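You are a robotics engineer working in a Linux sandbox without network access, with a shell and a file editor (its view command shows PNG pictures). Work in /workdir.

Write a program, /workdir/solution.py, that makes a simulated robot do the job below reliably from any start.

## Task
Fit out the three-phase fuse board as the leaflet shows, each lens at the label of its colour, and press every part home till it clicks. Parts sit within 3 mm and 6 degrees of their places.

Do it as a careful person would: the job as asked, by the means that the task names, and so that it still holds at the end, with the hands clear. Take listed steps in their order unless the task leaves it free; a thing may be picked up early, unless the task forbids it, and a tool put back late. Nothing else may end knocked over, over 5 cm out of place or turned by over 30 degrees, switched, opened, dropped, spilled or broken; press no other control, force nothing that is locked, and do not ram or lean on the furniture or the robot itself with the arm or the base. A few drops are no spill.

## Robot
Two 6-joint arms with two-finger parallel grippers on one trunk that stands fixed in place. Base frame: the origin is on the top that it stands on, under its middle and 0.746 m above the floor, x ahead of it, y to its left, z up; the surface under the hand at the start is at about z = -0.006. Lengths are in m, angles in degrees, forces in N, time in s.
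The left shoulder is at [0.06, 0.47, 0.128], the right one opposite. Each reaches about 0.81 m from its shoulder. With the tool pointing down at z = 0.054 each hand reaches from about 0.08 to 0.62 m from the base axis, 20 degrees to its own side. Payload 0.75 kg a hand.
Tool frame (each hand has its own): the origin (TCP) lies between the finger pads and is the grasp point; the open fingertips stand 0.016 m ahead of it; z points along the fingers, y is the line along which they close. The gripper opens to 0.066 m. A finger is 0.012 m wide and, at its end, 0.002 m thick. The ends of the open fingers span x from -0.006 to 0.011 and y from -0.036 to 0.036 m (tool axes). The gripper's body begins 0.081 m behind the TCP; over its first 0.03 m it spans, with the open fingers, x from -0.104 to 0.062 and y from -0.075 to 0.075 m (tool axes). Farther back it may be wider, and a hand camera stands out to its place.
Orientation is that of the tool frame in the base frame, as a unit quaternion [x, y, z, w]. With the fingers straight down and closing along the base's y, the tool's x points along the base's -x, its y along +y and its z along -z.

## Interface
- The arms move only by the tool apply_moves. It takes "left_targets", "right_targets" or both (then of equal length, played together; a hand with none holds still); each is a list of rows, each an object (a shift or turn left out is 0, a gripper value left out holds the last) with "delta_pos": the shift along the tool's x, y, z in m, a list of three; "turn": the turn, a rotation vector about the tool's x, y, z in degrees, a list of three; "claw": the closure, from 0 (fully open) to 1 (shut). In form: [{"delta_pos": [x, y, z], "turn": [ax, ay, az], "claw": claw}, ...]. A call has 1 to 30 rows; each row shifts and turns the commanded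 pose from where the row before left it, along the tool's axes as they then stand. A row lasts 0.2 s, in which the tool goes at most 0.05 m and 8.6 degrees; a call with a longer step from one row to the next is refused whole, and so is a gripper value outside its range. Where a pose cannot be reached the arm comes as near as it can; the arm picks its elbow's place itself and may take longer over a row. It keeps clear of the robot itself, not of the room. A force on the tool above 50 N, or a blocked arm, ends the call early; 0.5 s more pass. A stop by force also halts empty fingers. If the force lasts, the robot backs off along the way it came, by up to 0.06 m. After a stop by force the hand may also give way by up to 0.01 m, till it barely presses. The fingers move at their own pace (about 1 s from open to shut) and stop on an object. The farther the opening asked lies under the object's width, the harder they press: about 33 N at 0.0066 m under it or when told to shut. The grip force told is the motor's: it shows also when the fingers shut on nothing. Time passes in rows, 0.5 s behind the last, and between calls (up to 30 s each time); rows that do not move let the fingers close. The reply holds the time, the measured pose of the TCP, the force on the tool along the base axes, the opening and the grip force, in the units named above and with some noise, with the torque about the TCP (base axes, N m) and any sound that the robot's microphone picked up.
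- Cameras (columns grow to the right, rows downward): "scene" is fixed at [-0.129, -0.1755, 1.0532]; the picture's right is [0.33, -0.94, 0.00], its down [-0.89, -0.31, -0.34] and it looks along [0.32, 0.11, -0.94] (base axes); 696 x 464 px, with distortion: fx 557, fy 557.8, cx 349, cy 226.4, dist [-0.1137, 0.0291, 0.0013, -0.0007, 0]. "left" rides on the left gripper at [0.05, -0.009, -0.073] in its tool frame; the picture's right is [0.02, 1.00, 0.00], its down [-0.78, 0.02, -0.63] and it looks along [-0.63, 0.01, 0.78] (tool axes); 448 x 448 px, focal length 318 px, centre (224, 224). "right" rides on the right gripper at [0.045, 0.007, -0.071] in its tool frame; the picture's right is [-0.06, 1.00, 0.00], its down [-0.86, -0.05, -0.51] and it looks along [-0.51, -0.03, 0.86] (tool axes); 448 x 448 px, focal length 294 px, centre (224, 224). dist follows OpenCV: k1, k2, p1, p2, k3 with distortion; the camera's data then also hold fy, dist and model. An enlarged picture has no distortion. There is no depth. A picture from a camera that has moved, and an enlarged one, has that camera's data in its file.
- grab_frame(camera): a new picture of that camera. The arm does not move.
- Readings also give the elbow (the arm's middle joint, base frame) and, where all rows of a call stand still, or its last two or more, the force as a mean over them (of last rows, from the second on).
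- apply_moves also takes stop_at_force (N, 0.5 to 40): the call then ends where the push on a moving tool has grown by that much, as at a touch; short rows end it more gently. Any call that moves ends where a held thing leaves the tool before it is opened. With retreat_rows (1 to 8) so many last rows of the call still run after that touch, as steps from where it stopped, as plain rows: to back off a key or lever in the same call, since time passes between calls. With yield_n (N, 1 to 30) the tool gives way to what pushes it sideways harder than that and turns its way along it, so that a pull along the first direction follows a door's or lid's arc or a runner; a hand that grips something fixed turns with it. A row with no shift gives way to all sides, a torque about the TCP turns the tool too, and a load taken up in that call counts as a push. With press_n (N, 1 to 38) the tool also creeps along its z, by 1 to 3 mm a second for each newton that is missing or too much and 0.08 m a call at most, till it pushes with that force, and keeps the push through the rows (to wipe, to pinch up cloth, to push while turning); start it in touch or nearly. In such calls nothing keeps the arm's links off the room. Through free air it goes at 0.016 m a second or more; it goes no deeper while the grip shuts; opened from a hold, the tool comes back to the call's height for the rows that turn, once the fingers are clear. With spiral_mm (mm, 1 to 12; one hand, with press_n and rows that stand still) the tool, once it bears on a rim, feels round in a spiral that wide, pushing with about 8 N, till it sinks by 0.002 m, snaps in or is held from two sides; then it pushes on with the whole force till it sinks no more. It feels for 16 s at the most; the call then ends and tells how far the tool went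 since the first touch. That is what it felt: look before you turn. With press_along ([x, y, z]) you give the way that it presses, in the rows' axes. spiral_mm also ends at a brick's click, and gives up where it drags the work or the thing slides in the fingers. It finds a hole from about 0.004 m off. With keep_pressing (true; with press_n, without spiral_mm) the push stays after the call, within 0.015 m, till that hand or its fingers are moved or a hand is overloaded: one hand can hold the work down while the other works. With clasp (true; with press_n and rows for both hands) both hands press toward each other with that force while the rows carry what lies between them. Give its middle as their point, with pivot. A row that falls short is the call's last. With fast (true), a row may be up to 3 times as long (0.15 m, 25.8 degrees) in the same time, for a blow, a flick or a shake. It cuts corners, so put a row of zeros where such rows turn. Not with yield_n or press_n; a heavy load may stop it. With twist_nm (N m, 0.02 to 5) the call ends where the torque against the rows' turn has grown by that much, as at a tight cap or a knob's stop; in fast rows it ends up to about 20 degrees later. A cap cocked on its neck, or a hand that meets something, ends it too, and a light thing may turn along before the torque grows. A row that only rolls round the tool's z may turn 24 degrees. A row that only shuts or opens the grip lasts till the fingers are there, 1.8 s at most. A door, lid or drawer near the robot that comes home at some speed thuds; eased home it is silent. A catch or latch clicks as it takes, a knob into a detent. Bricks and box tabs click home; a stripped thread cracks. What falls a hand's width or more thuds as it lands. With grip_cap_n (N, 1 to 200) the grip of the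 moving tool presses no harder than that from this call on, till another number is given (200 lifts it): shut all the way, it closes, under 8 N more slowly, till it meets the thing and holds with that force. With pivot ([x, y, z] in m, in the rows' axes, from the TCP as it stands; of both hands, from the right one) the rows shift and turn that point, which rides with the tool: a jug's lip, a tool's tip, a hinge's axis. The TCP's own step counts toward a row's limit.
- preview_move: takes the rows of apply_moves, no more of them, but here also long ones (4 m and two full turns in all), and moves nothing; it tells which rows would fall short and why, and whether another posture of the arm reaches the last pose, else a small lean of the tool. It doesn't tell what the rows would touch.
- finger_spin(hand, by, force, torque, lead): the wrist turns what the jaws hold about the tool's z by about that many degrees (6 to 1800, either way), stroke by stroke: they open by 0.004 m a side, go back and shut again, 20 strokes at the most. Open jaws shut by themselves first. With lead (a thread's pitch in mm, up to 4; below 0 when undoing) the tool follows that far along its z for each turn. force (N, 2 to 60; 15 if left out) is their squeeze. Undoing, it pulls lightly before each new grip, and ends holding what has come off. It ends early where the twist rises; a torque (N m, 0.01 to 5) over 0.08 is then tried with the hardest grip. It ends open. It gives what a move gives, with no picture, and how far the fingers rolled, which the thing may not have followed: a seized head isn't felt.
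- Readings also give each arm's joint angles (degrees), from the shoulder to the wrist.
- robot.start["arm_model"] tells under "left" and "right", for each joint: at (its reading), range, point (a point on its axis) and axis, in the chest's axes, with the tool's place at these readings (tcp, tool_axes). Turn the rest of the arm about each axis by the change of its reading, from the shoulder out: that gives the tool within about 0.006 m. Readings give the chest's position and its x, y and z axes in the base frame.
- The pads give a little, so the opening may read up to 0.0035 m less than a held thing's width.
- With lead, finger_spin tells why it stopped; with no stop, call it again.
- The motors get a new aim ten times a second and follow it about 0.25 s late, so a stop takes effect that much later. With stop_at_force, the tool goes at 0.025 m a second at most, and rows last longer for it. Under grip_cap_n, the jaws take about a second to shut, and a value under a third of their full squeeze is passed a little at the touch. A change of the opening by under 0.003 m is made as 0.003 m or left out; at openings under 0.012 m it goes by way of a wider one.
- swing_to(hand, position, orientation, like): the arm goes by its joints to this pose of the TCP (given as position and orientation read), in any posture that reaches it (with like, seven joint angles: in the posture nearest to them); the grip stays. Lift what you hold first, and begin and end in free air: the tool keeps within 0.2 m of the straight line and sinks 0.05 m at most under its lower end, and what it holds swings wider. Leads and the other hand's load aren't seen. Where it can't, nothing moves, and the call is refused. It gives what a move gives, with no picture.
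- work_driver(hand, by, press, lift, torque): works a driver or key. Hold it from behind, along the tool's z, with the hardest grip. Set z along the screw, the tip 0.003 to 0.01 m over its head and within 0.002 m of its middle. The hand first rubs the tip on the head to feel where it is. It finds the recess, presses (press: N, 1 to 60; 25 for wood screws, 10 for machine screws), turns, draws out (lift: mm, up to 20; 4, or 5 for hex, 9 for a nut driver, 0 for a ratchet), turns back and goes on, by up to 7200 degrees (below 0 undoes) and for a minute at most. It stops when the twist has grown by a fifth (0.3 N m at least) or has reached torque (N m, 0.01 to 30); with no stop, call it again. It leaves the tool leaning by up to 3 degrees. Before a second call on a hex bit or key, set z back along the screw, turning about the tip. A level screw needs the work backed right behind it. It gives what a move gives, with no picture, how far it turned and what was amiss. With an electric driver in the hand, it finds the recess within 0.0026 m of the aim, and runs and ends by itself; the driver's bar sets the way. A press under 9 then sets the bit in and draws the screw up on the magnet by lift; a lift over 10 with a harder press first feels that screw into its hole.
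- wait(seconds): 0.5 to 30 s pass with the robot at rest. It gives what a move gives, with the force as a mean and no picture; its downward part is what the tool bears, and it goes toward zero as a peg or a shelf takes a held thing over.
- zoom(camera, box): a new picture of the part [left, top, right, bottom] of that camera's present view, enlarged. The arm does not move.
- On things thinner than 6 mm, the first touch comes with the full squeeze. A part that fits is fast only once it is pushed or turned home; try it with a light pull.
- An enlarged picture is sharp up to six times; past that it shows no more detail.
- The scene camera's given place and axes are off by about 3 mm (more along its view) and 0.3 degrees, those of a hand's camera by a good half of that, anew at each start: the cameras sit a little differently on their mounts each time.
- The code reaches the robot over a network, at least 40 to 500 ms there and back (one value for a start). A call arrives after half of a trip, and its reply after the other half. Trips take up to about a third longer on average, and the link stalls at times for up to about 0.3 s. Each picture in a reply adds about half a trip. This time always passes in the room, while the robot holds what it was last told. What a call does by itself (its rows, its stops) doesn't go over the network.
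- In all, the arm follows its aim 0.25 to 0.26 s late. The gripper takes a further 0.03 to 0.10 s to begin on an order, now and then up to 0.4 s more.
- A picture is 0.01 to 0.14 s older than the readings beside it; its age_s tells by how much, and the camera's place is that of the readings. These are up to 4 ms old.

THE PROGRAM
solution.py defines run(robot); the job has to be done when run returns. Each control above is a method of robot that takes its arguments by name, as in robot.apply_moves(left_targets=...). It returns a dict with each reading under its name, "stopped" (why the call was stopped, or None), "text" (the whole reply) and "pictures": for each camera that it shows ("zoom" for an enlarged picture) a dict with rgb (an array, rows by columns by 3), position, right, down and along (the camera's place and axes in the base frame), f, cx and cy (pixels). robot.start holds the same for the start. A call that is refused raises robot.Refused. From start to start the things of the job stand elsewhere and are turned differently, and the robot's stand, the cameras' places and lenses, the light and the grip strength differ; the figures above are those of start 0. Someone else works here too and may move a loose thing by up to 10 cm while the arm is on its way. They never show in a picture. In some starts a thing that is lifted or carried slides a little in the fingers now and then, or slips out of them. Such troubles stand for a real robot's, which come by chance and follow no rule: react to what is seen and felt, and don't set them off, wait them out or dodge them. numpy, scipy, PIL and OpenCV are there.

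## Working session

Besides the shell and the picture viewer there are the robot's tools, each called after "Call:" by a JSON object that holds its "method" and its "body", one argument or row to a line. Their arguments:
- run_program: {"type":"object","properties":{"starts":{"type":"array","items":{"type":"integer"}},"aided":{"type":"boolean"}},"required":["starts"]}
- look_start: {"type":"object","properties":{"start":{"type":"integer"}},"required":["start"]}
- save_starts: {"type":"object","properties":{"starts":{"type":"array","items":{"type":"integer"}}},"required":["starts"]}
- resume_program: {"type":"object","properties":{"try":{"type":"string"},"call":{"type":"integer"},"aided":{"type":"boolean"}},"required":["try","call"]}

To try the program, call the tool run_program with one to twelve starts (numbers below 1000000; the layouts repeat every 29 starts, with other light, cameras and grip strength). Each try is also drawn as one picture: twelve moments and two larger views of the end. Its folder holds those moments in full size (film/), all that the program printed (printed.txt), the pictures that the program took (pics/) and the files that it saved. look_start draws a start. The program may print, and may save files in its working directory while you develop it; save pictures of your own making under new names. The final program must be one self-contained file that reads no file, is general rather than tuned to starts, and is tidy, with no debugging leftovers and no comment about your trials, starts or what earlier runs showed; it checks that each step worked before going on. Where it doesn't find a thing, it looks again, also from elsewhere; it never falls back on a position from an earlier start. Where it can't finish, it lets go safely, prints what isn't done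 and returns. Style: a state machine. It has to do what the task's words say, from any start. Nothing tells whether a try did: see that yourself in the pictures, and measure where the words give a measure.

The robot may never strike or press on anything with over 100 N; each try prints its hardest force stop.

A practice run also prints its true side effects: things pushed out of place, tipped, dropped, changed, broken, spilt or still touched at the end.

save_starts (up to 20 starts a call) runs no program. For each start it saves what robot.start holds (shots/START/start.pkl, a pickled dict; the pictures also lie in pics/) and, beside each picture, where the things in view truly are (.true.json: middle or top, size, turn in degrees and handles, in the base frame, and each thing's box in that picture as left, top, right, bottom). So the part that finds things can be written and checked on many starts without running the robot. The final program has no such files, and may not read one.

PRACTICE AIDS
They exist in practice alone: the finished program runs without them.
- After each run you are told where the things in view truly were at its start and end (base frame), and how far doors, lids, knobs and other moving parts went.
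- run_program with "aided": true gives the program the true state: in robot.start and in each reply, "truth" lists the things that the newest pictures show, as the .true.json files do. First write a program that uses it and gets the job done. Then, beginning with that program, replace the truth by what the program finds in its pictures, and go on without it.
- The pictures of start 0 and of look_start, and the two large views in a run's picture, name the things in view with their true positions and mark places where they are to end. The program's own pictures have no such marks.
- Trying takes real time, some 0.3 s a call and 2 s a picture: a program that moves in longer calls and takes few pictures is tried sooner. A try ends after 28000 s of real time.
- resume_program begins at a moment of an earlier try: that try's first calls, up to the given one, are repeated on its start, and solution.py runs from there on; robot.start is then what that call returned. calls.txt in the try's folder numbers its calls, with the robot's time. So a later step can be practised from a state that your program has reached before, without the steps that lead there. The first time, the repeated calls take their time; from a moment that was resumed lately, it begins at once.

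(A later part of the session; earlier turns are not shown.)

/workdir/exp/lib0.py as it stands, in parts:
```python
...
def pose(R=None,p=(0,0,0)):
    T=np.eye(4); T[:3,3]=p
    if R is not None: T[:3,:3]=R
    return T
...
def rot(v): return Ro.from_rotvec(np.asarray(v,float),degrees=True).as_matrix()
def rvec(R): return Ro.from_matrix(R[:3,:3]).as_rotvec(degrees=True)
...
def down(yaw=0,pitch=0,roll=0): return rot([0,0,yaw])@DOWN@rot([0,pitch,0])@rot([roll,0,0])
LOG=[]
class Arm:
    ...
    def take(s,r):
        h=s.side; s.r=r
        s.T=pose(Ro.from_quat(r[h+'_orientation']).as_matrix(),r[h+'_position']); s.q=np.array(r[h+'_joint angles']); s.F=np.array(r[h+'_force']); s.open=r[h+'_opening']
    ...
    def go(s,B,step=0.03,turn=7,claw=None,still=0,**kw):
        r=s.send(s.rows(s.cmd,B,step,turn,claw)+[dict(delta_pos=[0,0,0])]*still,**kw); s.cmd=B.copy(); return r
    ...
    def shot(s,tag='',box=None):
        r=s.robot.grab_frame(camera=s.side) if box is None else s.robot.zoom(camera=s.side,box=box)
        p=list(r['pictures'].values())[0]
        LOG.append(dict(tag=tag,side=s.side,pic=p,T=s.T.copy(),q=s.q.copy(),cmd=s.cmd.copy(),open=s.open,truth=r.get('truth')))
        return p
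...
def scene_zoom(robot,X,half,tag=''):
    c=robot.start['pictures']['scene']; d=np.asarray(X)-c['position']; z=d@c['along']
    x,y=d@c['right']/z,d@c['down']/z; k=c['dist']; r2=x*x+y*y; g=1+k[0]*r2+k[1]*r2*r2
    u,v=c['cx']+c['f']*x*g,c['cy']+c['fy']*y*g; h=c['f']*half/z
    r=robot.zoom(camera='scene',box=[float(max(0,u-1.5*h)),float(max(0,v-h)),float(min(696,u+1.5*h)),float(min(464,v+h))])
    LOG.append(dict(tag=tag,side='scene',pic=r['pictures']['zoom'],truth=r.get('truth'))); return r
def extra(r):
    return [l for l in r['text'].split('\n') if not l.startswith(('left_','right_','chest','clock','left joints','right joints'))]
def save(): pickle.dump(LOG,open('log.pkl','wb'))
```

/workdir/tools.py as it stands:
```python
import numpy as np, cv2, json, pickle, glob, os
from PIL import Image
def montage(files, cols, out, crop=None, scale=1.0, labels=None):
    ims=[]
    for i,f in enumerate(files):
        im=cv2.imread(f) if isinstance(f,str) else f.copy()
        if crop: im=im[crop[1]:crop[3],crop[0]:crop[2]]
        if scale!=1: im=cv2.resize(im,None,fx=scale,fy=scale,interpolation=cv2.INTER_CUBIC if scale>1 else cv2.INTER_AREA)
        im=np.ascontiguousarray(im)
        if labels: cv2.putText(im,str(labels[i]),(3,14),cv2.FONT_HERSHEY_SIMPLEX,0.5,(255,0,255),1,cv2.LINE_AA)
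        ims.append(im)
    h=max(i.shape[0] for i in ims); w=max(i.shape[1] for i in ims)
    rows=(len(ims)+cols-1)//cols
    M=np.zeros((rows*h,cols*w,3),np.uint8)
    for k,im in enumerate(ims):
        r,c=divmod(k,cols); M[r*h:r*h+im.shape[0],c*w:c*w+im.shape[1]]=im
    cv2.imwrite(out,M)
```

Call:
{"method": "run_program", "body": {
  "starts": [12],
  "aided": true
}}

```text
start 12: the program ran to its end; ended at 102 s after 94 calls; force stops 0; side effects: none; picture: runs/004_start12/film.png
truly, at the start (base frame, m): porcelain fuse base middle [0.48, 0.24, 0.01], turned -141.0 degrees; porcelain fuse base middle [0.385, 0.148, 0.022], turned -99.0 degrees; porcelain fuse base middle [0.367, 0.069, 0.019], turned 99.0 degrees; panel lamp body middle [0.501, -0.323, 0.026], turned 42.0 degrees; panel lamp body middle [0.263, -0.222, 0.026], turned -153.0 degrees; panel lamp body middle [0.551, -0.405, 0.015], turned 56.0 degrees; porcelain fuse carrier middle [0.319, 0.211, 0.019], turned 6.0 degrees; porcelain fuse carrier middle [0.185, 0.154, 0.014], turned 107.0 degrees; porcelain fuse carrier middle [0.292, 0.039, 0.025], turned -168.0 degrees; lamp lens middle [0.326, -0.332, 0.016], turned 106.0 degrees; lamp lens middle [0.365, -0.539, 0.005], turned 49.0 degrees; lamp lens middle [0.322, -0.426, 0.016], turned 169.0 degrees; three-phase fuse board middle [0.369, -0.136, 0.025], turned -83.0 degrees; fuse board kit board middle [0.369, -0.136, 0.011], turned -83.0 degrees; fuse board leaflet middle [0.623, -0.101, 0.121], turned -83.0 degrees; yellow link plug middle [0.216, 0.335, -0.002], turned 109.0 degrees
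truly, at the end (base frame, m): porcelain fuse base middle [0.48, 0.24, 0.01], turned -141.0 degrees; porcelain fuse base middle [0.385, 0.148, 0.022], turned -99.0 degrees; porcelain fuse base middle [0.367, 0.069, 0.019], turned 99.0 degrees; panel lamp body middle [0.501, -0.323, 0.026], turned 42.0 degrees; panel lamp body middle [0.263, -0.222, 0.026], turned -153.0 degrees; panel lamp body middle [0.551, -0.405, 0.015], turned 56.0 degrees; porcelain fuse carrier middle [0.319, 0.211, 0.019], turned 6.0 degrees; porcelain fuse carrier middle [0.185, 0.154, 0.014], turned 107.0 degrees; porcelain fuse carrier middle [0.292, 0.039, 0.025], turned -168.0 degrees; lamp lens middle [0.326, -0.332, 0.016], turned 106.0 degrees; lamp lens middle [0.365, -0.539, 0.005], turned 49.0 degrees; lamp lens middle [0.322, -0.426, 0.016], turned 169.0 degrees; yellow link plug middle [0.289, -0.688, -0.002], turned 65.0 degrees; yellow link lead middle [0.271, 0.396, -0.005]; yellow link plug middle [0.295, -0.734, -0.002], turned 68.0 degrees; yellow link lead middle [0.366, -0.726, -0.005]
50.1   0.   18.6   0.3 112.2  56.8] ['left hand out of reach, approached as far as the arm can: row 1 (row 1: the arm is stretched; short by 0.019 m and 5.0 degrees)']
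0 0 dp [ 17.8 146.6 -43.1] dr [  1.04 -28.6   -0.35] F [  5.5 -12.2  -1.8] q [ 68.6  31.    0.   72.9 -29.   68.6  77.2] []
0 0 dp [ 29.8 146.9 -12. ] dr [  0.81 -28.6    0.  ] F [  6.4 -11.9  -1.7] q [ 58.2  24.7   0.   85.3 -29.1  58.3  71.1] []
0 0 dp [ 28.5 149.8  -4.5] dr [  0.58 -28.96   0.23] F [-7.3 13.8 -2.6] q [ 62.2  35.7   0.   65.1 -27.8  67.9  70.5] []
0 0 dp [ 29.2 146.   -6.8] dr [  0.7  -28.85   0.12] F [-5.9 16.  -1.7] q [ 65.6  59.6   0.   21.  -26.4  87.6  64. ] []
-45 0 dp [ 27.8 144.6 -16.4] dr [  0.77 -28.39   0.12] F [  8.  -15.6  -1.2] q [ 62.5  37.4   0.   64.3 -27.6  67.6  25.9] []
-90 0 dp [ 27.1 144.2 -14.3] dr [  0.66 -28.84  -0.08] F [  6.4 -12.1  -0.1] q [ 61.1  31.4   0.   74.4 -28.6  63.  -18.4] []
-135 0 dp [ 30.  149.8  -6.1] dr [  0.33 -28.95   0.44] F [-6.2 13.8 -2.1] q [ 62.1  35.7   0.   65.5 -28.   67.3 -64.1] []
-179 0 dp [ 30.  148.1  -5.2] dr [  0.25 -29.07   0.3 ] F [-3.6  5.9 -0.1] q [  62.2   35.8    0.    65.1  -27.9   67.4 -108.4] []
-90 30 dp [  7.3 143.6 -10.4] dr [  0.48 -28.89  -1.04] F [-6.3 14.7 -1.3] q [ 66.5  57.5   0.   22.8 -40.5 114.6 -29.2] []
-60 -20 dp [ 32.3 144.  -25.5] dr [  0.81 -28.68  -0.6 ] F [ 5.4 -9.4 -1.4] q [ 61.6  18.1   0.  104.4 -48.8  31.2  33.2] []
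0 -20 dp [ 36.7 149.  -28.8] dr [  0.63 -29.18  -0.24] F [-3.2 12.   1. ] q [ 72.5  32.9   0.   84.  -56.2  60.5 100.4] []
0 40 dp [ 23.  146.  -10.1] dr [  0.7  -34.84  -0.13] F [-8.   9.5 -1.6] q [ 52.8  59.3   0.   17.4   3.9 107.   53.9] ['left hand out of reach, approached as far as the arm can: row 9 (row 9: the arm is stretched; short by 0.006 m and 6.0 degrees)']
45 0 dp [ 31.4 145.6 -22.1] dr [ -0.2  -35.12  -0.47] F [ 2.  -2.9  2.6] q [ 68.2  39.2   0.   64.6 -35.6  66.  124.6] []
52.12496733665466
7.10 times; it has an f, cx and cy of its own
7.17 times; it has an f, cx and cy of its own
7.53 times; it has an f, cx and cy of its own
9.99 times; it has an f, cx and cy of its own
8.31 times; it has an f, cx and cy of its own
10.63 times; it has an f, cx and cy of its own
6.44 times; it has an f, cx and cy of its own
6.06 times; it has an f, cx and cy of its own
7.27 times; it has an f, cx and cy of its own
9.16 times; it has an f, cx and cy of its own
10.15 times; it has an f, cx and cy of its own
9.47 times; it has an f, cx and cy of its own
61.92453050613403
```

```bash
cd /workdir; head -56 runs/004_start12/printed.txt | cut -c1-200 | sed 's/ q \[.*\]//'; python3 -c "
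from tools import *
d='runs/004_start12/pics/'
f=sorted(glob.glob(d+'*zoom.png'))
montage([f[i] for i in (0,1,2,3,4,6,7,8,9)],3,'tmp/m.png',crop=(116,0,580,464))"
```

```text
R dp [ 1.3 -0.1 -3.9] dr [0.8  0.34 0.23] F [ 1.3  0.9 -1.4]
still dp [-0.2  0.   0. ] dr [0. 0. 0.] F [-0.8  0.8  0. ]
still dp [-0.2  0.   0. ] dr [0. 0. 0.] F [-0.8  2.3 -1. ]
still dp [-0.2  0.   0. ] dr [0. 0. 0.] F [-1.2  1.2 -1.5]
dp [-9.5 45.7 31.4] dr [ 0.23  0.34 -0.46] F [ 0.4  0.1 -0.5]
(0, 0, -0.001) dp [-9.4 45.6 32. ] dr [ 0.23  0.34 -0.46] F [ 0.3 -0.3  1.2]
(0, 0, -0.001) dp [-9.3 45.4 35.6] dr [-0.11  0.   -0.34] F [-2.1  2.4  2.1]
(0, 0, -0.001) dp [-9.8 46.1 31.2] dr [ 0.57  0.57 -0.46] F [-4.3  7.2 -0.6]
(0, 0, -0.001) dp [-8.9 44.5 29.2] dr [ 0.34  0.34 -0.46] F [ 2.8 -3.7  1.7]
(0, 0, -0.001) dp [-8.5 44.2 18.6] dr [ 1.26  0.92 -0.46] F [  9.  -13.7   1.5]
(0, 0, 0.001) dp [-9.5 45.5 22.2] dr [ 1.26  0.92 -0.46] F [-4.4  6.9 -5. ]
(0, 0, 0.001) dp [-9.4 45.7 30.2] dr [ 0.46  0.34 -0.34] F [-6.7  9.8 -2.7]
(0, 0, 0.001) dp [-9.6 45.6 30.4] dr [ 0.46  0.34 -0.34] F [-4.3  8.1 -1.1]
(0, 0, 0.001) dp [-9.6 45.6 29.4] dr [ 0.34  0.34 -0.34] F [ 1.7 -0.9  1.1]
(0, 0, 0.001) dp [-9.8 46.3 29.2] dr [ 0.46  0.46 -0.34] F [-3.2  7.2 -1.7]
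(0, 0, 0.001) dp [-9.5 45.6 26. ] dr [ 0.69  0.57 -0.34] F [-0.1 -0.5  0. ]
(0, 0, 0.001) dp [-9.  44.8 24. ] dr [ 0.57  0.46 -0.34] F [ 0.3 -1.  -1.9]
(0, 0, 0.001) dp [-8.9 44.8 21.7] dr [ 0.69  0.57 -0.23] F [ 2.1 -1.7 -2.1]
(0, 0, 0.001) dp [-8.9 44.9 20.7] dr [ 0.8   0.57 -0.11] F [ 1.3 -1.5 -2.8]
(0, 0, 0.001) dp [-9.2 45.2 19.7] dr [ 0.8   0.69 -0.11] F [ 1.8 -0.9 -3.1]
(0.001, 0, 0) dp [-10.2  45.2  19.7] dr [ 0.8   0.69 -0.11] F [ 1.5 -1.5 -2.8]
(0.001, 0, 0) dp [-11.2  45.2  19.7] dr [ 0.8   0.69 -0.11] F [ 1.7 -2.5 -2.3]
(0.001, 0, 0) dp [-12.5  45.5  19.9] dr [ 0.92  0.69 -0.11] F [ 1.  -1.9 -2.5]
(0.001, 0, 0) dp [-13.6  45.7  19.9] dr [ 1.03  0.8  -0.11] F [ 0.1 -0.5 -1.8]
(0.001, 0, 0) dp [-14.6  45.7  19.9] dr [ 1.03  0.8  -0.11] F [-0.7 -0.4 -1.7]
(0.001, 0, 0) dp [-15.5  45.8  19.9] dr [ 1.03  0.8  -0.23] F [-0.8 -1.5 -1.8]
(0.001, 0, 0) dp [-16.5  45.8  19.9] dr [ 1.03  0.8  -0.23] F [-0.6 -0.7 -1.4]
(0.001, 0, 0) dp [-17.5  45.8  19.9] dr [ 1.03  0.8  -0.23] F [-1.  -0.4 -1.5]
(-0.001, 0, 0) dp [-17.   46.5  20.7] dr [ 1.03  0.8  -0.23] F [-1.5  1.1 -1.8]
(-0.001, 0, 0) dp [-15.5  46.2  15.5] dr [ 1.26  0.92 -0.23] F [  9.  -13.8   1.7]
(-0.001, 0, 0) dp [-14.7  46.4  17.1] dr [ 1.03  0.8  -0.23] F [ 10.6 -15.6   3.5]
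(-0.001, 0, 0) dp [-13.8  46.4  16.9] dr [ 1.03  0.8  -0.23] F [  6.8 -11.3   1.6]
(-0.001, 0, 0) dp [-13.1  46.9  17.2] dr [ 1.03  0.8  -0.23] F [ 10.5 -16.2   2.6]
(-0.001, 0, 0) dp [-12.4  47.4  16.8] dr [ 1.03  0.8  -0.23] F [ 12.4 -17.2   4. ]
(-0.001, 0, 0) dp [-11.6  47.8  16.8] dr [ 1.03  0.8  -0.23] F [ 11.4 -17.1   4. ]
(-0.001, 0, 0) dp [-11.6  48.7  17.1] dr [ 1.03  0.8  -0.34] F [ 12.5 -17.    3.9]
(0, 0.001, 0) dp [-11.7  47.8  17.1] dr [ 1.03  0.8  -0.34] F [ 12.4 -18.6   4.7]
(0, 0.001, 0) dp [-12.   47.2  16.8] dr [ 1.03  0.8  -0.34] F [ 12.5 -18.9   5. ]
(0, 0.001, 0) dp [-12.5  46.9  16.9] dr [ 1.03  0.8  -0.34] F [ 13.1 -19.3   4.7]
(0, 0.001, 0) dp [-13.5  47.5  16.9] dr [ 1.03  0.8  -0.34] F [ 11.9 -19.2   4.7]
(0, 0.001, 0) dp [-13.8  47.   16.7] dr [ 1.15  0.8  -0.34] F [ 7.1 -9.   0.8]
(0, 0.001, 0) dp [-14.2  46.8  17.9] dr [ 0.92  0.69 -0.34] F [ 12.6 -20.2   5.4]
(0, 0.001, 0) dp [-15.   47.1  18. ] dr [ 0.92  0.69 -0.34] F [ 12.9 -20.1   5.1]
(0, 0.001, 0) dp [-15.3  46.3  16.9] dr [ 1.03  0.8  -0.34] F [ 12.2 -19.1   5.7]
(0, -0.001, 0) dp [-15.7  47.7  16.9] dr [ 1.15  0.8  -0.34] F [ 0.9 -0.8 -2.7]
(0, -0.001, 0) dp [-15.5  48.7  23.7] dr [ 0.57  0.57 -0.34] F [-8.5 11.8 -6. ]
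(0, -0.001, 0) dp [-15.4  49.8  25.7] dr [ 0.34  0.46 -0.34] F [-10.5  13.6  -6.9]
(0, -0.001, 0) dp [-15.3  50.2  28. ] dr [ 0.34  0.34 -0.34] F [-11.3  17.3  -7.8]
(0, -0.001, 0) dp [-15.1  50.8  28. ] dr [ 0.23  0.34 -0.34] F [-11.   17.4  -7.5]
(0, -0.001, 0) dp [-14.2  51.   28.5] dr [ 0.34  0.34 -0.34] F [-11.3  17.6  -6.5]
(0, -0.001, 0) dp [-13.7  50.7  28.1] dr [ 0.23  0.34 -0.34] F [-10.   17.7  -6.7]
(0, -0.001, 0) dp [-13.4  51.2  28.4] dr [ 0.34  0.34 -0.34] F [-9.9 17.1 -6.1]
28.15765619277954
0 30 dp [-13.3 148.6 -16.5] dr [  0.58 -29.31  -0.52] F [-6.3 11.4 -4.1] ['left hand out of reach, approached as far as the arm can: row 1 (row 1: the arm
0 0 dp [ 17.8 146.6 -43.1] dr [  1.04 -28.6   -0.35] F [  5.5 -12.2  -1.8]
0 0 dp [ 29.8 146.9 -12. ] dr [  0.81 -28.6    0.  ] F [  6.4 -11.9  -1.7]
```

View /workdir/tmp/m.png

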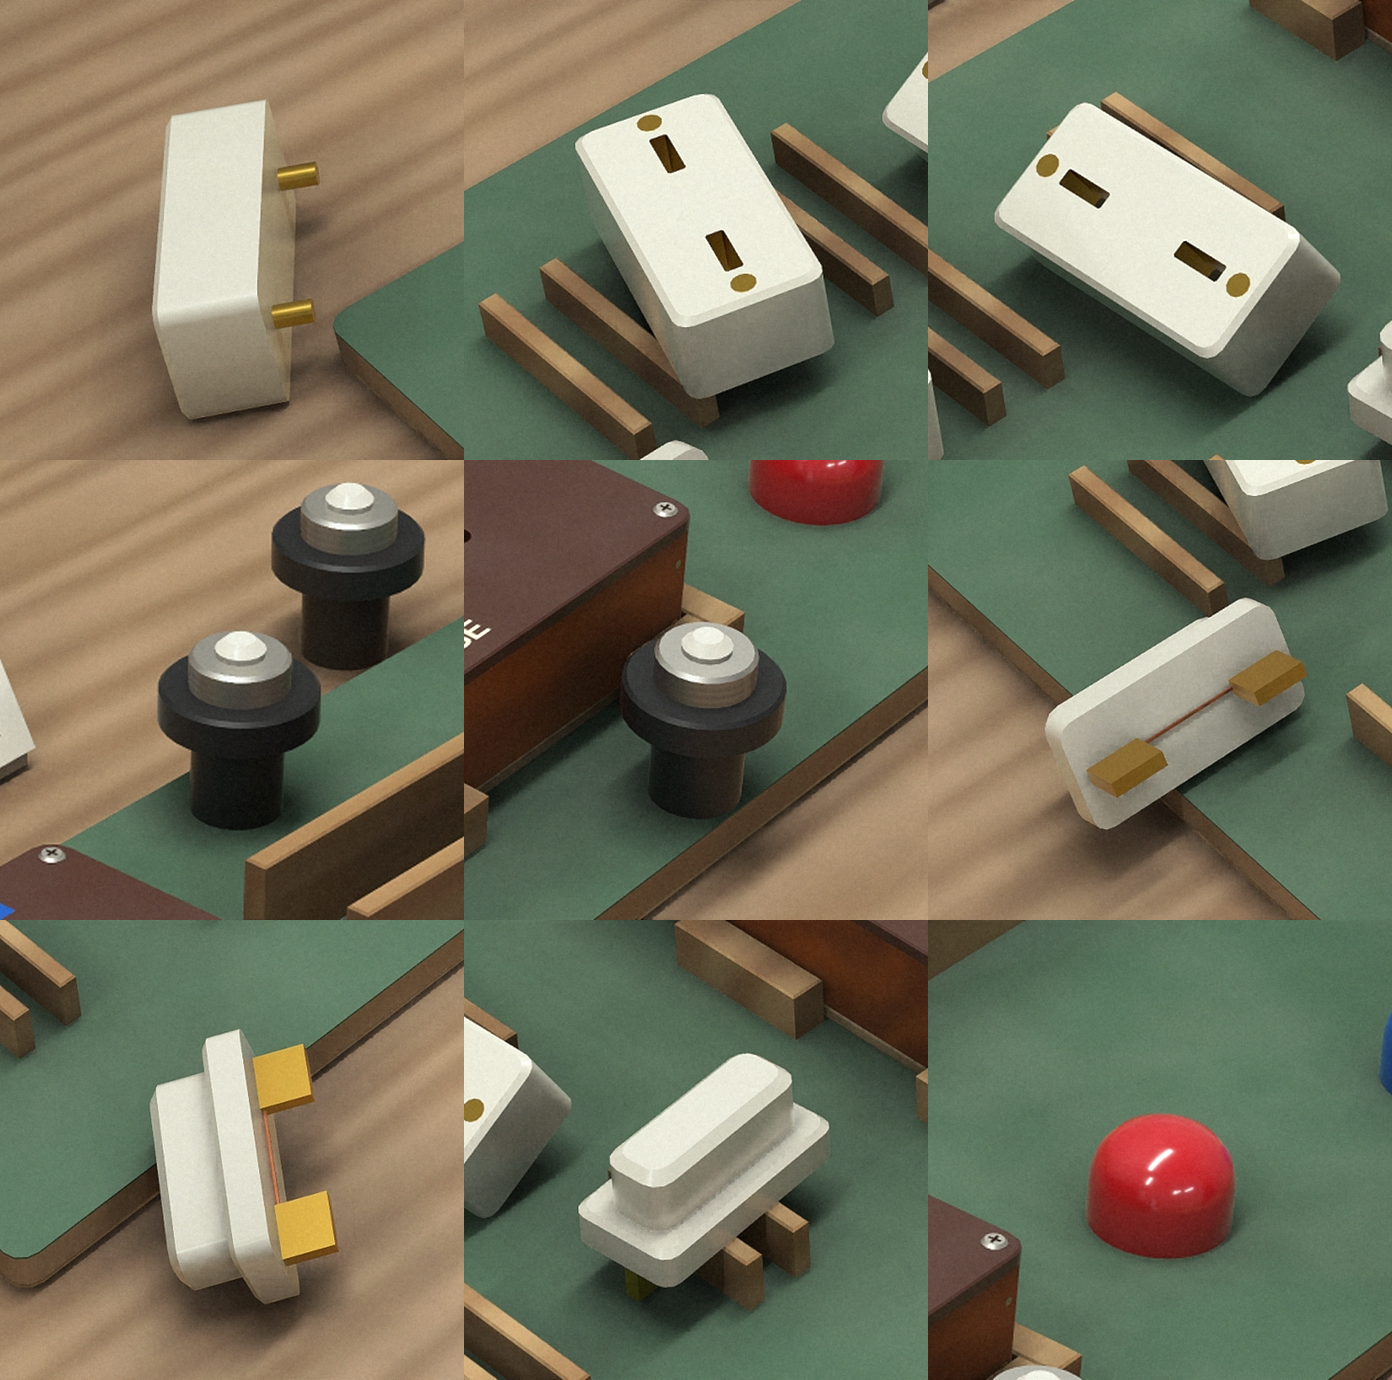

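```bash
cd /workdir; cat >> exp/lib0.py <<'EOF'
class Kin:
    def __init__(s,model,chest):
        s.at=np.array(model['at']); s.rng=np.array(model['range']); s.pt=np.array(model['point'])+chest; s.ax=np.array(model['axis'])
        U,_,V=np.linalg.svd(np.array(model['tool_axes']).T)
        s.T0=pose(U@V,np.array(model['tcp'])+chest); s.live=[0,1,3,4,5,6]
    def fk(s,q,jac=False):
        M=np.eye(4); P=[];A=[]
        for i in s.live:
            a=s.ax[i]/np.linalg.norm(s.ax[i])
            P.append(M[:3,:3]@s.pt[i]+M[:3,3]); A.append(M[:3,:3]@a)
            R=rot(a*(q[i]-s.at[i])); M=M@pose(R,s.pt[i]-R@s.pt[i])
        T=M@s.T0
        if not jac: return T
        P=np.array(P);A=np.array(A)
        return T,np.vstack([np.cross(A,T[:3,3]-P).T,A.T])
    def ik(s,T,q):
        q=np.array(q,float)
        for _ in range(30):
            C,J=s.fk(q,True); e=np.r_[T[:3,3]-C[:3,3],np.radians(rvec(T[:3,:3]@C[:3,:3].T))]
            if np.abs(e).max()<1e-7: break
            q[s.live]+=np.degrees(np.linalg.solve(J.T@J+1e-7*np.eye(6),J.T@e))
        return q
def jerr(a):
    k=Kin(a.robot.start['arm_model'][a.side],np.array(a.robot.start['chest position']))
    qc=k.ik(a.cmd,a.q); qm=k.ik(a.T,a.q); _,J=k.fk(a.q,True)
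    F=np.array(a.r.get(a.side+'_mean force',a.F))
    tau=J.T@np.r_[F,a.r[a.side+'_torque']]
    return f"t {a.r['clock']} dp {np.round((a.T[:3,3]-a.cmd[:3,3])*1000,1)} dq {np.round((qm-qc)[k.live],2)} tau {np.round(tau,2)}"
EOF
cat > exp/e2.py <<'EOF'
def run(robot):
    L=Arm(robot,'left'); Rr=Arm(robot,'right')
    def swing(a,T):
        r=robot.swing_to(hand=a.side,position=T[:3,3].tolist(),orientation=Ro.from_matrix(T[:3,:3]).as_quat().tolist()); a.take(r); a.cmd=T.copy(); print('swing',jerr(a),extra(r))
    swing(Rr,pose(down(),[0.3,-0.5,0.25]))
    swing(L,pose(down(),[0.33,0.15,0.12]))
    for k in range(3):
        L.go(L.cmd); print('still',jerr(L))
    L.take(robot.wait(seconds=3)); print('wait',jerr(L))
    for d in [(0,0,-1)]*6+[(0,0,1)]*6+[(0,0,0)]*2+[(1,1,0)]*8+[(-1,-1,0)]*8+[(0,0,0)]*2+[(1,-1,0)]*5+[(-1,1,0)]*5+[(0,0,30),(0,0,0),(0,0,-30),(0,0,0),(20,20,0),(0,0,0),(-20,-20,0),(0,0,0)]:
        L.go(pose(None,np.array(d)/1000)@L.cmd); print(d,jerr(L))
    swing(L,pose(down(),[0.33,0.15,0.12]))
    swing(L,pose(down(),[0.333,0.153,0.12]))
    swing(L,pose(down(),[0.333,0.153,0.123]))
    print(' '*3000)
EOF
cat exp/lib0.py exp/e2.py > solution.py
```

```text
(no output)
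```

Call:
{"method": "run_program", "body": {
  "starts": [9]
}}

```text
start 9: the program ran to its end; ended at 72 s after 59 calls; force stops 0; side effects: none; picture: runs/005_start9/film.png
truly, at the start (base frame, m): porcelain fuse base middle [0.345, 0.479, 0.027], turned 111.0 degrees; porcelain fuse base middle [0.457, 0.424, 0.026], turned 28.0 degrees; porcelain fuse base middle [0.417, 0.301, 0.029], turned -147.0 degrees; panel lamp body middle [0.4, -0.072, 0.035], turned 98.0 degrees; panel lamp body middle [0.319, -0.199, 0.033], turned -92.0 degrees; panel lamp body middle [0.456, -0.23, 0.033], turned 73.0 degrees; porcelain fuse carrier middle [0.417, 0.526, 0.014], turned -39.0 degrees; porcelain fuse carrier middle [0.348, 0.357, 0.026], turned 155.0 degrees; porcelain fuse carrier middle [0.292, 0.307, 0.032], turned -90.0 degrees; lamp lens middle [0.194, -0.153, 0.012], turned 121.0 degrees; lamp lens middle [0.24, -0.226, 0.023], turned -71.0 degrees; lamp lens middle [0.307, -0.069, 0.023], turned 59.0 degrees; yellow link lead middle [0.341, -0.399, 0.002]; yellow link plug middle [0.275, -0.355, 0.004], turned 113.0 degrees; yellow link lead middle [0.255, 0.609, 0.002]; three-phase fuse board middle [0.349, 0.118, 0.033], turned -90.0 degrees
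truly, at the end (base frame, m): porcelain fuse base middle [0.345, 0.479, 0.027], turned 111.0 degrees; porcelain fuse base middle [0.457, 0.424, 0.026], turned 28.0 degrees; porcelain fuse base middle [0.417, 0.301, 0.029], turned -147.0 degrees; panel lamp body middle [0.4, -0.072, 0.035], turned 98.0 degrees; panel lamp body middle [0.319, -0.199, 0.033], turned -92.0 degrees; panel lamp body middle [0.456, -0.23, 0.033], turned 73.0 degrees; porcelain fuse carrier middle [0.417, 0.526, 0.014], turned -39.0 degrees; porcelain fuse carrier middle [0.348, 0.357, 0.026], turned 155.0 degrees; porcelain fuse carrier middle [0.292, 0.307, 0.032], turned -90.0 degrees; lamp lens middle [0.194, -0.153, 0.012], turned 121.0 degrees; lamp lens middle [0.24, -0.226, 0.023], turned -71.0 degrees; lamp lens middle [0.307, -0.069, 0.023], turned 59.0 degrees; three-phase fuse board middle [0.349, 0.118, 0.033], turned -90.0 degrees; fuse board kit board middle [0.349, 0.118, 0.018], turned -90.0 degrees; yellow link plug middle [0.264, -0.456, 0.004], turned 99.0 degrees; yellow link lead middle [0.341, -0.399, 0.002]
```

```bash
cd /workdir; cat $(ls -d runs/* | tail -1)/printed.txt | tr -s ' ' | cut -c1-200
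```

```text
swing t 1.3 dp [ 2.4 1. -3.8] dq [ 0.46 0.82 0.06 -0.19 -0.21 0.56] tau [ 0.22 -0.04 -1.95 0.31 -1.27 0.07] []
swing t 3.2 dp [ 0.1 1.6 -2.4] dq [-0.1 0.34 -0.01 -0.11 0.33 -0.3 ] tau [ 0.04 -1.58 -1.26 -0.03 -0.05 -0.1 ] []
still t 4.3 dp [ 0.2 1.5 -2.7] dq [-0.14 0.32 0.07 -0.04 0.18 -0.24] tau [-0.12 -1.32 -1.09 -0.14 -0.1 -0.11]
still t 5.5 dp [ 0.2 1.5 -2.7] dq [-0.14 0.32 0.07 -0.04 0.18 -0.24] tau [-0.19 -1.24 -1.06 -0.15 -0.12 -0.09]
still t 6.6 dp [ 0.2 1.5 -2.7] dq [-0.14 0.32 0.07 -0.04 0.18 -0.24] tau [ 0.07 -1.21 -0.98 0.01 -0.05 -0.07]
wait t 10.6 dp [ 0.2 1.5 -2.7] dq [-0.14 0.32 0.07 -0.04 0.18 -0.24] tau [-0.15 -1.25 -1.05 -0.09 -0.1 -0.11]
(0, 0, -1) t 11.7 dp [ 0.4 1.1 -2.6] dq [-0.12 0.4 -0.06 -0.04 0.23 -0.23] tau [-0.23 -1.43 -1.29 -0.15 -0.12 -0.08]
(0, 0, -1) t 12.8 dp [ 0.5 1.1 -1.9] dq [-0.13 0.37 -0.16 -0.04 0.36 -0.24] tau [ 0.18 -1.44 -1.49 0.03 -0.22 -0.07]
(0, 0, -1) t 14.0 dp [ 0.3 1.2 -2.8] dq [-0.08 0.34 0.06 -0.13 0.09 -0.16] tau [-0.44 -1.39 -1.48 -0.25 -0.29 -0.1 ]
(0, 0, -1) t 15.1 dp [ 0.6 1. -2.7] dq [-0.09 0.4 -0.04 -0.13 0.14 -0.17] tau [-0.32 -1.39 -1.36 -0.19 -0.15 -0.12]
(0, 0, -1) t 16.3 dp [ 0.9 0.7 -2.4] dq [-0.1 0.46 -0.19 -0.13 0.23 -0.17] tau [ 0. -1.39 -1.54 -0.05 -0.3 -0.11]
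(0, 0, -1) t 17.4 dp [ 0.3 1.2 -2.7] dq [-0.09 0.44 -0.1 -0.11 0.32 -0.17] tau [ 0.05 -1.45 -1.7 -0.03 -0.42 -0.08]
(0, 0, 1) t 18.6 dp [ 0.3 1.2 -3.7] dq [-0.09 0.5 0.02 -0.11 0.15 -0.17] tau [-0.24 -0.65 -0.63 -0.18 -0.18 -0.08]
(0, 0, 1) t 19.7 dp [ 0.1 1.5 -4.7] dq [-0.13 0.53 0.16 -0.02 0.04 -0.24] tau [ 0. -0.91 -0.63 -0.04 -0.09 -0.09]
(0, 0, 1) t 20.8 dp [ 0. 1.9 -5.8] dq [-0.12 0.58 0.31 -0.1 -0.07 -0.21] tau [-0.06 -0.29 -0.32 -0.09 -0.18 -0.1 ]
(0, 0, 1) t 22.0 dp [ 0. 1.9 -6.8] dq [-0.12 0.64 0.43 -0.1 -0.25 -0.21] tau [ 0.11 -0.33 -0.38 -0.04 -0.2 -0.12]
(0, 0, 1) t 23.1 dp [-0.7 2.7 -7.9] dq [-0.1 0.77 0.47 -0.15 -0. -0.05] tau [-0.62 -0.05 -0.25 -0.31 -0.25 -0.08]
(0, 0, 1) t 24.3 dp [-1.3 3.2 -8.8] dq [-0.05 0.83 0.55 -0.21 0.1 0.01] tau [-0.23 0.5 1.01 -0.14 0.41 -0.04]
(0, 0, 0) t 25.5 dp [-1.3 3.2 -8.8] dq [-0.05 0.83 0.55 -0.21 0.1 0.01] tau [-0.11 0.33 0.38 -0.07 0.03 -0.02]
(0, 0, 0) t 26.6 dp [-1.3 3.2 -8.8] dq [-0.05 0.83 0.55 -0.21 0.1 0.01] tau [ 0.05 0.39 0.46 -0.04 0.09 -0.09]
(1, 1, 0) t 27.8 dp [-2.3 2.2 -8.8] dq [ 0.14 0.86 0.52 -0.21 0.1 0.2 ] tau [0.16 0.53 1.43 0.08 0.64 0. ]
(1, 1, 0) t 28.9 dp [-3.3 1.2 -8.8] dq [ 0.33 0.88 0.49 -0.21 0.11 0.4 ] tau [ 0.22 0.15 -0.26 0.15 -0.29 0.06]
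(1, 1, 0) t 30.1 dp [-3.7 1.2 -8.7] dq [ 0.38 0.82 0.55 -0.21 0.11 0.44] tau [ 0.18 0.24 -0.38 0.15 -0.37 0.08]
(1, 1, 0) t 31.2 dp [-3.8 0.9 -8.9] dq [ 0.42 0.86 0.53 -0.22 0.09 0.48] tau [ 0.31 -0.31 -0.91 0.22 -0.41 0.08]
(1, 1, 0) t 32.4 dp [-3.4 0.6 -8.8] dq [ 0.37 0.89 0.47 -0.15 0.03 0.41] tau [ 0.12 -0.24 -0.68 0.14 -0.3 0.09]
(1, 1, 0) t 33.5 dp [-3.5 0.4 -8.9] dq [ 0.4 0.91 0.47 -0.15 0.02 0.44] tau [ 0.09 -0.41 -0.91 0.14 -0.38 0.11]
(1, 1, 0) t 34.7 dp [-3.6 0.3 -8.7] dq [ 0.42 0.9 0.44 -0.15 0.05 0.46] tau [ 0.36 0.19 -0.33 0.24 -0.39 0.1 ]
(1, 1, 0) t 35.8 dp [-3.4 0. -8.9] dq [ 0.42 0.97 0.37 -0.16 0.05 0.47] tau [-0.31 -0.25 -1.04 -0.07 -0.64 0.11]
(-1, -1, 0) t 37.0 dp [-2.2 1.2 -8.9] dq [ 0.19 0.95 0.4 -0.16 0.04 0.24] tau [ 0.23 -0.65 -1.72 0.1 -0.9 -0. ]
(-1, -1, 0) t 38.1 dp [-1.2 2.2 -8.9] dq [-0. 0.93 0.42 -0.16 0.03 0.05] tau [-0.4 0. -1.35 -0.27 -0.96 -0.11]
(-1, -1, 0) t 39.3 dp [-0.2 3.2 -8.8] dq [-0.2 0.91 0.44 -0.16 0.04 -0.15] tau [-0.15 -0.38 -1.47 -0.15 -0.87 -0.11]
(-1, -1, 0) t 40.4 dp [-0.7 3.3 -9. ] dq [-0.15 0.85 0.57 -0.15 -0.03 -0.11] tau [-0.21 0.08 0.39 -0.17 0.16 -0.11]
(-1, -1, 0) t 41.5 dp [-0.2 3.9 -9. ] dq [-0.26 0.83 0.6 -0.15 -0.04 -0.22] tau [-0.29 0.2 0.19 -0.19 -0.07 -0.11]
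(-1, -1, 0) t 42.7 dp [-0.3 3.9 -8.7] dq [-0.25 0.8 0.59 -0.15 0.01 -0.21] tau [-0.03 0.06 0.08 -0.05 -0.09 -0.08]
(-1, -1, 0) t 43.8 dp [-0.8 3.9 -8.7] dq [-0.2 0.74 0.67 -0.14 -0.02 -0.04] tau [-0.41 0.41 0.39 -0.24 -0.03 -0.07]
(-1, -1, 0) t 45.0 dp [-0.3 4.5 -8.7] dq [-0.31 0.71 0.71 -0.14 -0.03 -0.15] tau [-0.31 0.18 0.46 -0.19 0.14 -0.12]
(0, 0, 0) t 46.1 dp [-0.5 4. -8.8] dq [-0.24 0.76 0.66 -0.14 -0.03 -0.09] tau [-0.26 0.35 0.43 -0.2 0.03 -0.08]
(0, 0, 0) t 47.3 dp [-0.5 4. -8.8] dq [-0.24 0.76 0.66 -0.14 -0.03 -0.09] tau [-0.34 0.35 0.43 -0.19 0.05 -0.09]
(1, -1, 0) t 48.4 dp [-1.8 5.4 -8.8] dq [-0.23 0.52 1.01 -0.12 0.02 -0.08] tau [-0.37 0.45 2.55 -0.17 1.49 -0.07]
(1, -1, 0) t 49.6 dp [-2. 5.1 -7.6] dq [-0.18 0.36 1. -0.13 0.03 -0.03] tau [-0.35 1. 3.45 -0.16 1.88 -0.06]
(1, -1, 0) t 50.7 dp [-2.1 4.8 -7.3] dq [-0.11 0.43 0.84 -0.21 0.21 0.07] tau [-0.28 0.88 3.38 -0.13 1.9 -0.04]
(1, -1, 0) t 51.8 dp [-2.2 4.6 -7.6] dq [-0.08 0.46 0.85 -0.21 0.17 0.09] tau [-0.25 0.72 3.44 -0.1 2.02 -0.08]
(1, -1, 0) t 53.0 dp [-2.9 5.2 -7.7] dq [-0.06 0.3 1.11 -0.21 0.07 0.11] tau [-0.32 0.93 3.47 -0.15 1.95 -0.08]
(-1, 1, 0) t 54.1 dp [-1.9 4.2 -7.7] dq [-0.08 0.55 0.73 -0.21 0.2 0.1 ] tau [-0.08 0.73 2.46 -0.04 1.4 -0.04]
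(-1, 1, 0) t 55.3 dp [-0.9 3.3 -7.7] dq [-0.1 0.8 0.37 -0.21 0.31 0.07] tau [ 0.24 0.44 1.35 0.1 0.79 -0.03]
(-1, 1, 0) t 56.4 dp [ 0.3 1.9 -7.5] dq [-0.14 1.07 -0.07 -0.13 0.39 0.02] tau [-0.37 -0.51 -1.78 -0.24 -0.93 -0.11]
(-1, 1, 0) t 57.5 dp [ 0.9 2. -9.5] dq [-0.21 1.34 -0.06 -0.12 0.28 -0.07] tau [ 0.18 -0.48 -2.77 0.02 -1.65 -0.06]
(-1, 1, 0) t 58.8 dp [ 0.7 2.2 -11.4] dq [-0.23 1.61 -0.06 -0.09 0.33 -0.08] tau [-0.26 -0.44 -3.38 -0.16 -2.12 -0.08]
(0, 0, 30) t 59.9 dp [ -1.4 4.9 -18.3] dq [-0.23 1.5 1.46 -0.13 -0.51 -0.09] tau [ 0.03 2.1 1.44 -0.01 -0.08 -0.06]
(0, 0, 0) t 61.0 dp [ -1.5 4.9 -17.9] dq [-0.22 1.57 1.28 -0.11 -0.24 -0.09] tau [-0.12 2.05 1.67 -0.06 0.05 -0.07]
(0, 0, -30) t 62.2 dp [ 0.3 2.3 -3.2] dq [-0.18 0.31 0.19 -0.11 0.16 -0.04] tau [-0.56 -1.07 -0.98 -0.34 -0.09 -0.12]
(0, 0, 0) t 63.4 dp [ 0.4 2.2 -3.6] dq [-0.22 0.3 0.28 -0.04 -0.01 -0.1 ] tau [-0.18 -1.47 -1.47 -0.12 -0.21 -0.08]
(20, 20, 0) t 64.5 dp [-2.5 0.1 -6.1] dq [ 0.34 0.58 0.38 -0.23 -0.06 0.64] tau [ 0.03 -0.69 -1.66 0.16 -0.75 0.11]
(0, 0, 0) t 65.7 dp [-2.4 0.1 -6.1] dq [ 0.3 0.54 0.44 -0.15 -0.16 0.57] tau [ 0.2 -1.28 -2.14 0.18 -0.82 0.12]
(-20, -20, 0) t 66.8 dp [-2.1 2.7 -7.9] dq [ 0.09 0.55 0.78 -0.24 -0.17 -0.07] tau [-0.18 -0.11 1.51 -0.18 1.17 -0.09]
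(0, 0, 0) t 68.0 dp [-2.2 2.7 -8. ] dq [ 0.1 0.55 0.81 -0.24 -0.2 0.06] tau [-0.15 0.06 1.75 -0.15 1.26 -0.11]
swing t 69.1 dp [-2.6 3.2 -8. ] dq [ 0.05 0.58 0.76 -0.13 0.05 -0.03] tau [ 0.23 0.58 2.16 0.02 1.17 -0.09] []
swing t 70.3 dp [-4. 1.5 -8. ] dq [ 0.35 0.65 0.66 -0.14 0.08 0.39] tau [0.28 0.03 0.87 0.24 0.59 0.11] []
swing t 71.5 dp [ -4.8 2.6 -11. ] dq [ 0.31 0.87 0.95 -0.1 0.06 0.34] tau [0.62 1.29 2.35 0.41 0.98 0.14] []
 
```

```bash
cd /workdir; cat >> exp/lib0.py <<'EOF'
UP,FORE,HAND,BEND=0.30594,0.3,0.1997,11.31
CT=np.array([[0,0,1.],[0,1,0],[-1,0,0]])
def aik(side,T):
    S=np.array([0.06,0.47 if side=='left' else -0.47,0.128])
    w=T[:3,3]-HAND*T[:3,2]-S; t1=np.arctan2(w[1],w[0]); r=np.hypot(w[0],w[1]); d=np.linalg.norm(w)
    if d>UP+FORE-0.01: return None
    a=np.arccos((UP**2+d*d-FORE**2)/(2*UP*d)); e=np.arccos((UP**2+FORE**2-d*d)/(2*UP*FORE))
    t2=np.degrees(np.arctan2(r,w[2])-a)-BEND; t3=180-np.degrees(e)+BEND; t1=np.degrees(t1)
    M=(rot([0,0,t1])@rot([0,t2+t3-90,0])).T@T[:3,:3]@CT.T
    t5=np.degrees(np.arccos(M[0,0])); t4=np.degrees(np.arctan2(M[1,0],-M[2,0])); t6=np.degrees(np.arctan2(M[0,1],M[0,2]))
    q=np.array([t1,t2,0,t3,t4,t5,t6])
    if not(-100<t2<66 and 6<t3<174 and abs(t4)<170 and t5<120 and abs(t6)<170): return None
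    return q*(np.array([-1,1,1,1,-1,1,-1]) if side=='left' else 1)
def swing(a,T):
    q=aik(a.side,T)
    if q is None: return None
    try: r=a.robot.swing_to(hand=a.side,position=T[:3,3].tolist(),orientation=Ro.from_matrix(T[:3,:3]).as_quat().tolist(),like=q.tolist())
    except a.robot.Refused as e: print('refused',e); return None
    a.take(r); a.cmd=T.copy(); return r
def park(a):
    sg=1 if a.side=='left' else -1
    return swing(a,pose(down(sg*50),[0.06+0.16,sg*(0.47+0.19),0.2]))
EOF
cat > exp/e3.py <<'EOF'
def run(robot):
    L=Arm(robot,'left'); Rr=Arm(robot,'right'); t0=time.time(); print('t0',t0)
    park(L); park(Rr)
    tr=robot.grab_frame(camera='scene')['truth']
    b=[t for t in tr if t['name'].startswith('three')][0]; c=np.array(b['centre'])
    scene_zoom(robot,c,0.13,'board')
    for dy in (-0.25,0.25): scene_zoom(robot,c+[0,dy,0],0.16,'kit')
    for t in tr:
        if 'porcelain' in t['name'] or 'lamp' in t['name']: scene_zoom(robot,t['centre'],0.05,t['name'])
    rng=np.random.default_rng(1)
    for a in (L,Rr):
        sg=1 if a.side=='left' else -1
        n=0
        while n<30:
            P=c+[rng.uniform(-.04,.04),rng.uniform(-.05,.05)+sg*0.03,0.02]
            az=np.degrees(np.arctan2(P[1]-sg*0.47,P[0]-0.06))
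            R=rot([0,0,az])@rot([rng.uniform(-25,25),rng.uniform(-40,10),0])@down(rng.uniform(-165,165))
            along=R@[-0.57,0,0.82]
            if along[2]>-0.6: continue
            p=P-along*rng.uniform(0.10,0.22)
            if p[2]<0.12 or p[0]>0.42 or p[0]<0.2: continue
            if swing(a,pose(R,p)) is None: continue
            a.take(robot.wait(seconds=0.5))
            a.shot('cal'); n+=1
        park(a)
    cam=robot.start['pictures']['scene']['position']
    a=L if cam[1]<0 else Rr; sg=1 if a is L else -1
    P=np.array([0.3,sg*0.1,0.25]); d=P-cam; d/=np.linalg.norm(d)
    z=np.array([0.3,-sg*0.7,-0.5]); z-=d*(z@d); z/=np.linalg.norm(z)
    for claw in (0,1):
      for k in range(4):
        R=np.c_[d,np.cross(z,d),z]@rot([0,0,90*k])
        if swing(a,pose(R,P)) is None: continue
        a.go(a.cmd,claw=claw,still=5)
        scene_zoom(robot,P-z*0.07,0.13,'grip'); LOG[-1].update(T=a.T,open=a.open)
        scene_zoom(robot,P-z*0.02,0.055,'finger'); LOG[-1].update(T=a.T,open=a.open)
    for claw in (0,0.2,0.4,0.6,0.8,1):
        a.go(a.cmd,claw=claw,still=5); a.shot('claw'); print(claw,a.open)
    save(); print('t1',time.time(),time.time()-t0); print(' '*3000)
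EOF
cat exp/lib0.py exp/e3.py > solution.py
```

```text
(no output)
```

Call:
{"method": "run_program", "body": {
  "starts": [1,23],
  "aided": true
}}

```text
start 1: the program crashed; ended at 6 s after 3 calls; force stops 0; side effects: none; picture: runs/006_start1/film.png
truly, at the start (base frame, m): porcelain fuse base middle [0.416, 0.356, 0.024], turned 4.0 degrees; porcelain fuse base middle [0.373, 0.273, 0.02], turned 82.0 degrees; porcelain fuse base middle [0.434, 0.195, 0.022], turned 113.0 degrees; panel lamp body middle [0.445, -0.176, 0.028], turned -52.0 degrees; panel lamp body middle [0.441, -0.297, 0.028], turned 20.0 degrees; porcelain fuse carrier middle [0.301, 0.39, 0.02], turned 55.0 degrees; porcelain fuse carrier middle [0.175, 0.334, 0.013], turned 141.0 degrees; porcelain fuse carrier middle [0.287, 0.186, 0.02], turned -56.0 degrees; lamp lens middle [0.292, -0.266, 0.018], turned -65.0 degrees; lamp lens middle [0.3, -0.169, 0.018], turned -170.0 degrees; lamp lens middle [0.231, -0.286, 0.018], turned -168.0 degrees; three-phase fuse board middle [0.341, 0.032, 0.027], turned -89.0 degrees; fuse board kit board middle [0.341, 0.032, 0.012], turned -89.0 degrees; fuse board leaflet middle [0.598, 0.035, 0.136], turned -89.0 degrees; yellow link plug middle [0.197, 0.542, -0.002], turned 95.0 degrees; yellow link lead middle [0.258, 0.582, -0.005]
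truly, at the end (base frame, m): porcelain fuse base middle [0.416, 0.356, 0.024], turned 4.0 degrees; porcelain fuse base middle [0.373, 0.273, 0.02], turned 82.0 degrees; porcelain fuse base middle [0.434, 0.195, 0.022], turned 113.0 degrees; panel lamp body middle [0.445, -0.176, 0.028], turned -52.0 degrees; panel lamp body middle [0.476, -0.23, 0.028], turned 78.0 degrees; panel lamp body middle [0.441, -0.297, 0.028], turned 20.0 degrees; porcelain fuse carrier middle [0.301, 0.39, 0.02], turned 55.0 degrees; porcelain fuse carrier middle [0.175, 0.334, 0.013], turned 141.0 degrees; porcelain fuse carrier middle [0.287, 0.186, 0.02], turned -56.0 degrees; lamp lens middle [0.292, -0.266, 0.018], turned -65.0 degrees; lamp lens middle [0.3, -0.169, 0.018], turned -170.0 degrees; lamp lens middle [0.231, -0.286, 0.018], turned -168.0 degrees; yellow link plug middle [0.171, 0.592, -0.002], turned 90.0 degrees; yellow link lead middle [0.258, 0.582, -0.005]; yellow link plug middle [0.271, -0.554, -0.002], turned 133.0 degrees; yellow link plug middle [0.197, 0.542, -0.002], turned 95.0 degrees
t0 1799081893.6880803
Traceback (most recent call last):
  File "solution.py", line 109, in run
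    b=[t for t in tr if t['name'].startswith('three')][0]; c=np.array(b['centre'])
      ~~~~~~~~~~~~~~~~~~~~~~~~~~~~~~~~~~~~~~~~~~~~~~~~^^^
IndexError: list index out of range

start 23: the program crashed; ended at 6 s after 3 calls; force stops 0; side effects: none; picture: runs/006_start23/film.png
truly, at the start (base frame, m): porcelain fuse base middle [0.473, 0.275, 0.02], turned 122.0 degrees; porcelain fuse base middle [0.382, 0.372, 0.021], turned 34.0 degrees; porcelain fuse base middle [0.378, 0.206, 0.028], turned -66.0 degrees; panel lamp body middle [0.42, -0.184, 0.034], turned -73.0 degrees; panel lamp body middle [0.477, -0.324, 0.032], turned -8.0 degrees; panel lamp body middle [0.209, -0.133, 0.021], turned -167.0 degrees; porcelain fuse carrier middle [0.187, 0.232, 0.023], turned 154.0 degrees; porcelain fuse carrier middle [0.165, 0.357, 0.018], turned 169.0 degrees; porcelain fuse carrier middle [0.276, 0.162, 0.031], turned -5.0 degrees; lamp lens middle [0.343, -0.262, 0.023], turned -19.0 degrees; lamp lens middle [0.27, -0.31, 0.023], turned 74.0 degrees; lamp lens middle [0.358, -0.171, 0.023], turned 79.0 degrees; three-phase fuse board middle [0.351, -0.02, 0.032], turned -85.0 degrees; fuse board kit board middle [0.351, -0.02, 0.017], turned -85.0 degrees; fuse board leaflet middle [0.611, -0.032, 0.124], turned -88.0 degrees; yellow link plug middle [0.212, 0.498, 0.004], turned 130.0 degrees
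truly, at the end (base frame, m): porcelain fuse base middle [0.473, 0.275, 0.02], turned 122.0 degrees; porcelain fuse base middle [0.382, 0.372, 0.021], turned 34.0 degrees; porcelain fuse base middle [0.378, 0.206, 0.028], turned -66.0 degrees; panel lamp body middle [0.42, -0.184, 0.034], turned -73.0 degrees; panel lamp body middle [0.477, -0.324, 0.032], turned -8.0 degrees; panel lamp body middle [0.209, -0.133, 0.021], turned -167.0 degrees; porcelain fuse carrier middle [0.187, 0.232, 0.023], turned 154.0 degrees; porcelain fuse carrier middle [0.165, 0.357, 0.018], turned 169.0 degrees; porcelain fuse carrier middle [0.276, 0.162, 0.031], turned -5.0 degrees; lamp lens middle [0.343, -0.262, 0.023], turned -19.0 degrees; lamp lens middle [0.27, -0.31, 0.023], turned 74.0 degrees; lamp lens middle [0.358, -0.171, 0.023], turned 79.0 degrees; yellow link plug middle [0.26, -0.616, 0.004], turned 65.0 degrees; yellow link plug middle [0.167, 0.561, 0.004], turned 87.0 degrees; yellow link lead middle [0.261, 0.549, 0.001]; yellow link lead middle [0.348, -0.587, 0.001]
t0 1799081893.1530194
Traceback (most recent call last):
  File "solution.py", line 109, in run
    b=[t for t in tr if t['name'].startswith('three')][0]; c=np.array(b['centre'])
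      ~~~~~~~~~~~~~~~~~~~~~~~~~~~~~~~~~~~~~~~~~~~~~~~~^^^
IndexError: list index out of range
```

```bash
cd /workdir; for d in $(ls -d runs/* | tail -2); do cat $d/printed.txt | tr -s ' ' | cut -c1-200; done
```

```text
t0 1799081893.6880803
Traceback (most recent call last):
 File "solution.py", line 109, in run
 b=[t for t in tr if t['name'].startswith('three')][0]; c=np.array(b['centre'])
 ~~~~~~~~~~~~~~~~~~~~~~~~~~~~~~~~~~~~~~~~~~~~~~~~^^^
IndexError: list index out of range
t0 1799081893.1530194
Traceback (most recent call last):
 File "solution.py", line 109, in run
 b=[t for t in tr if t['name'].startswith('three')][0]; c=np.array(b['centre'])
 ~~~~~~~~~~~~~~~~~~~~~~~~~~~~~~~~~~~~~~~~~~~~~~~~^^^
IndexError: list index out of range
```

```bash
cd /workdir; sed -i "s/b=\[t for t in tr if/b=[t for t in robot.start['truth'] if/" exp/e3.py; cat exp/lib0.py exp/e3.py > solution.py
```

```text
(no output)
```

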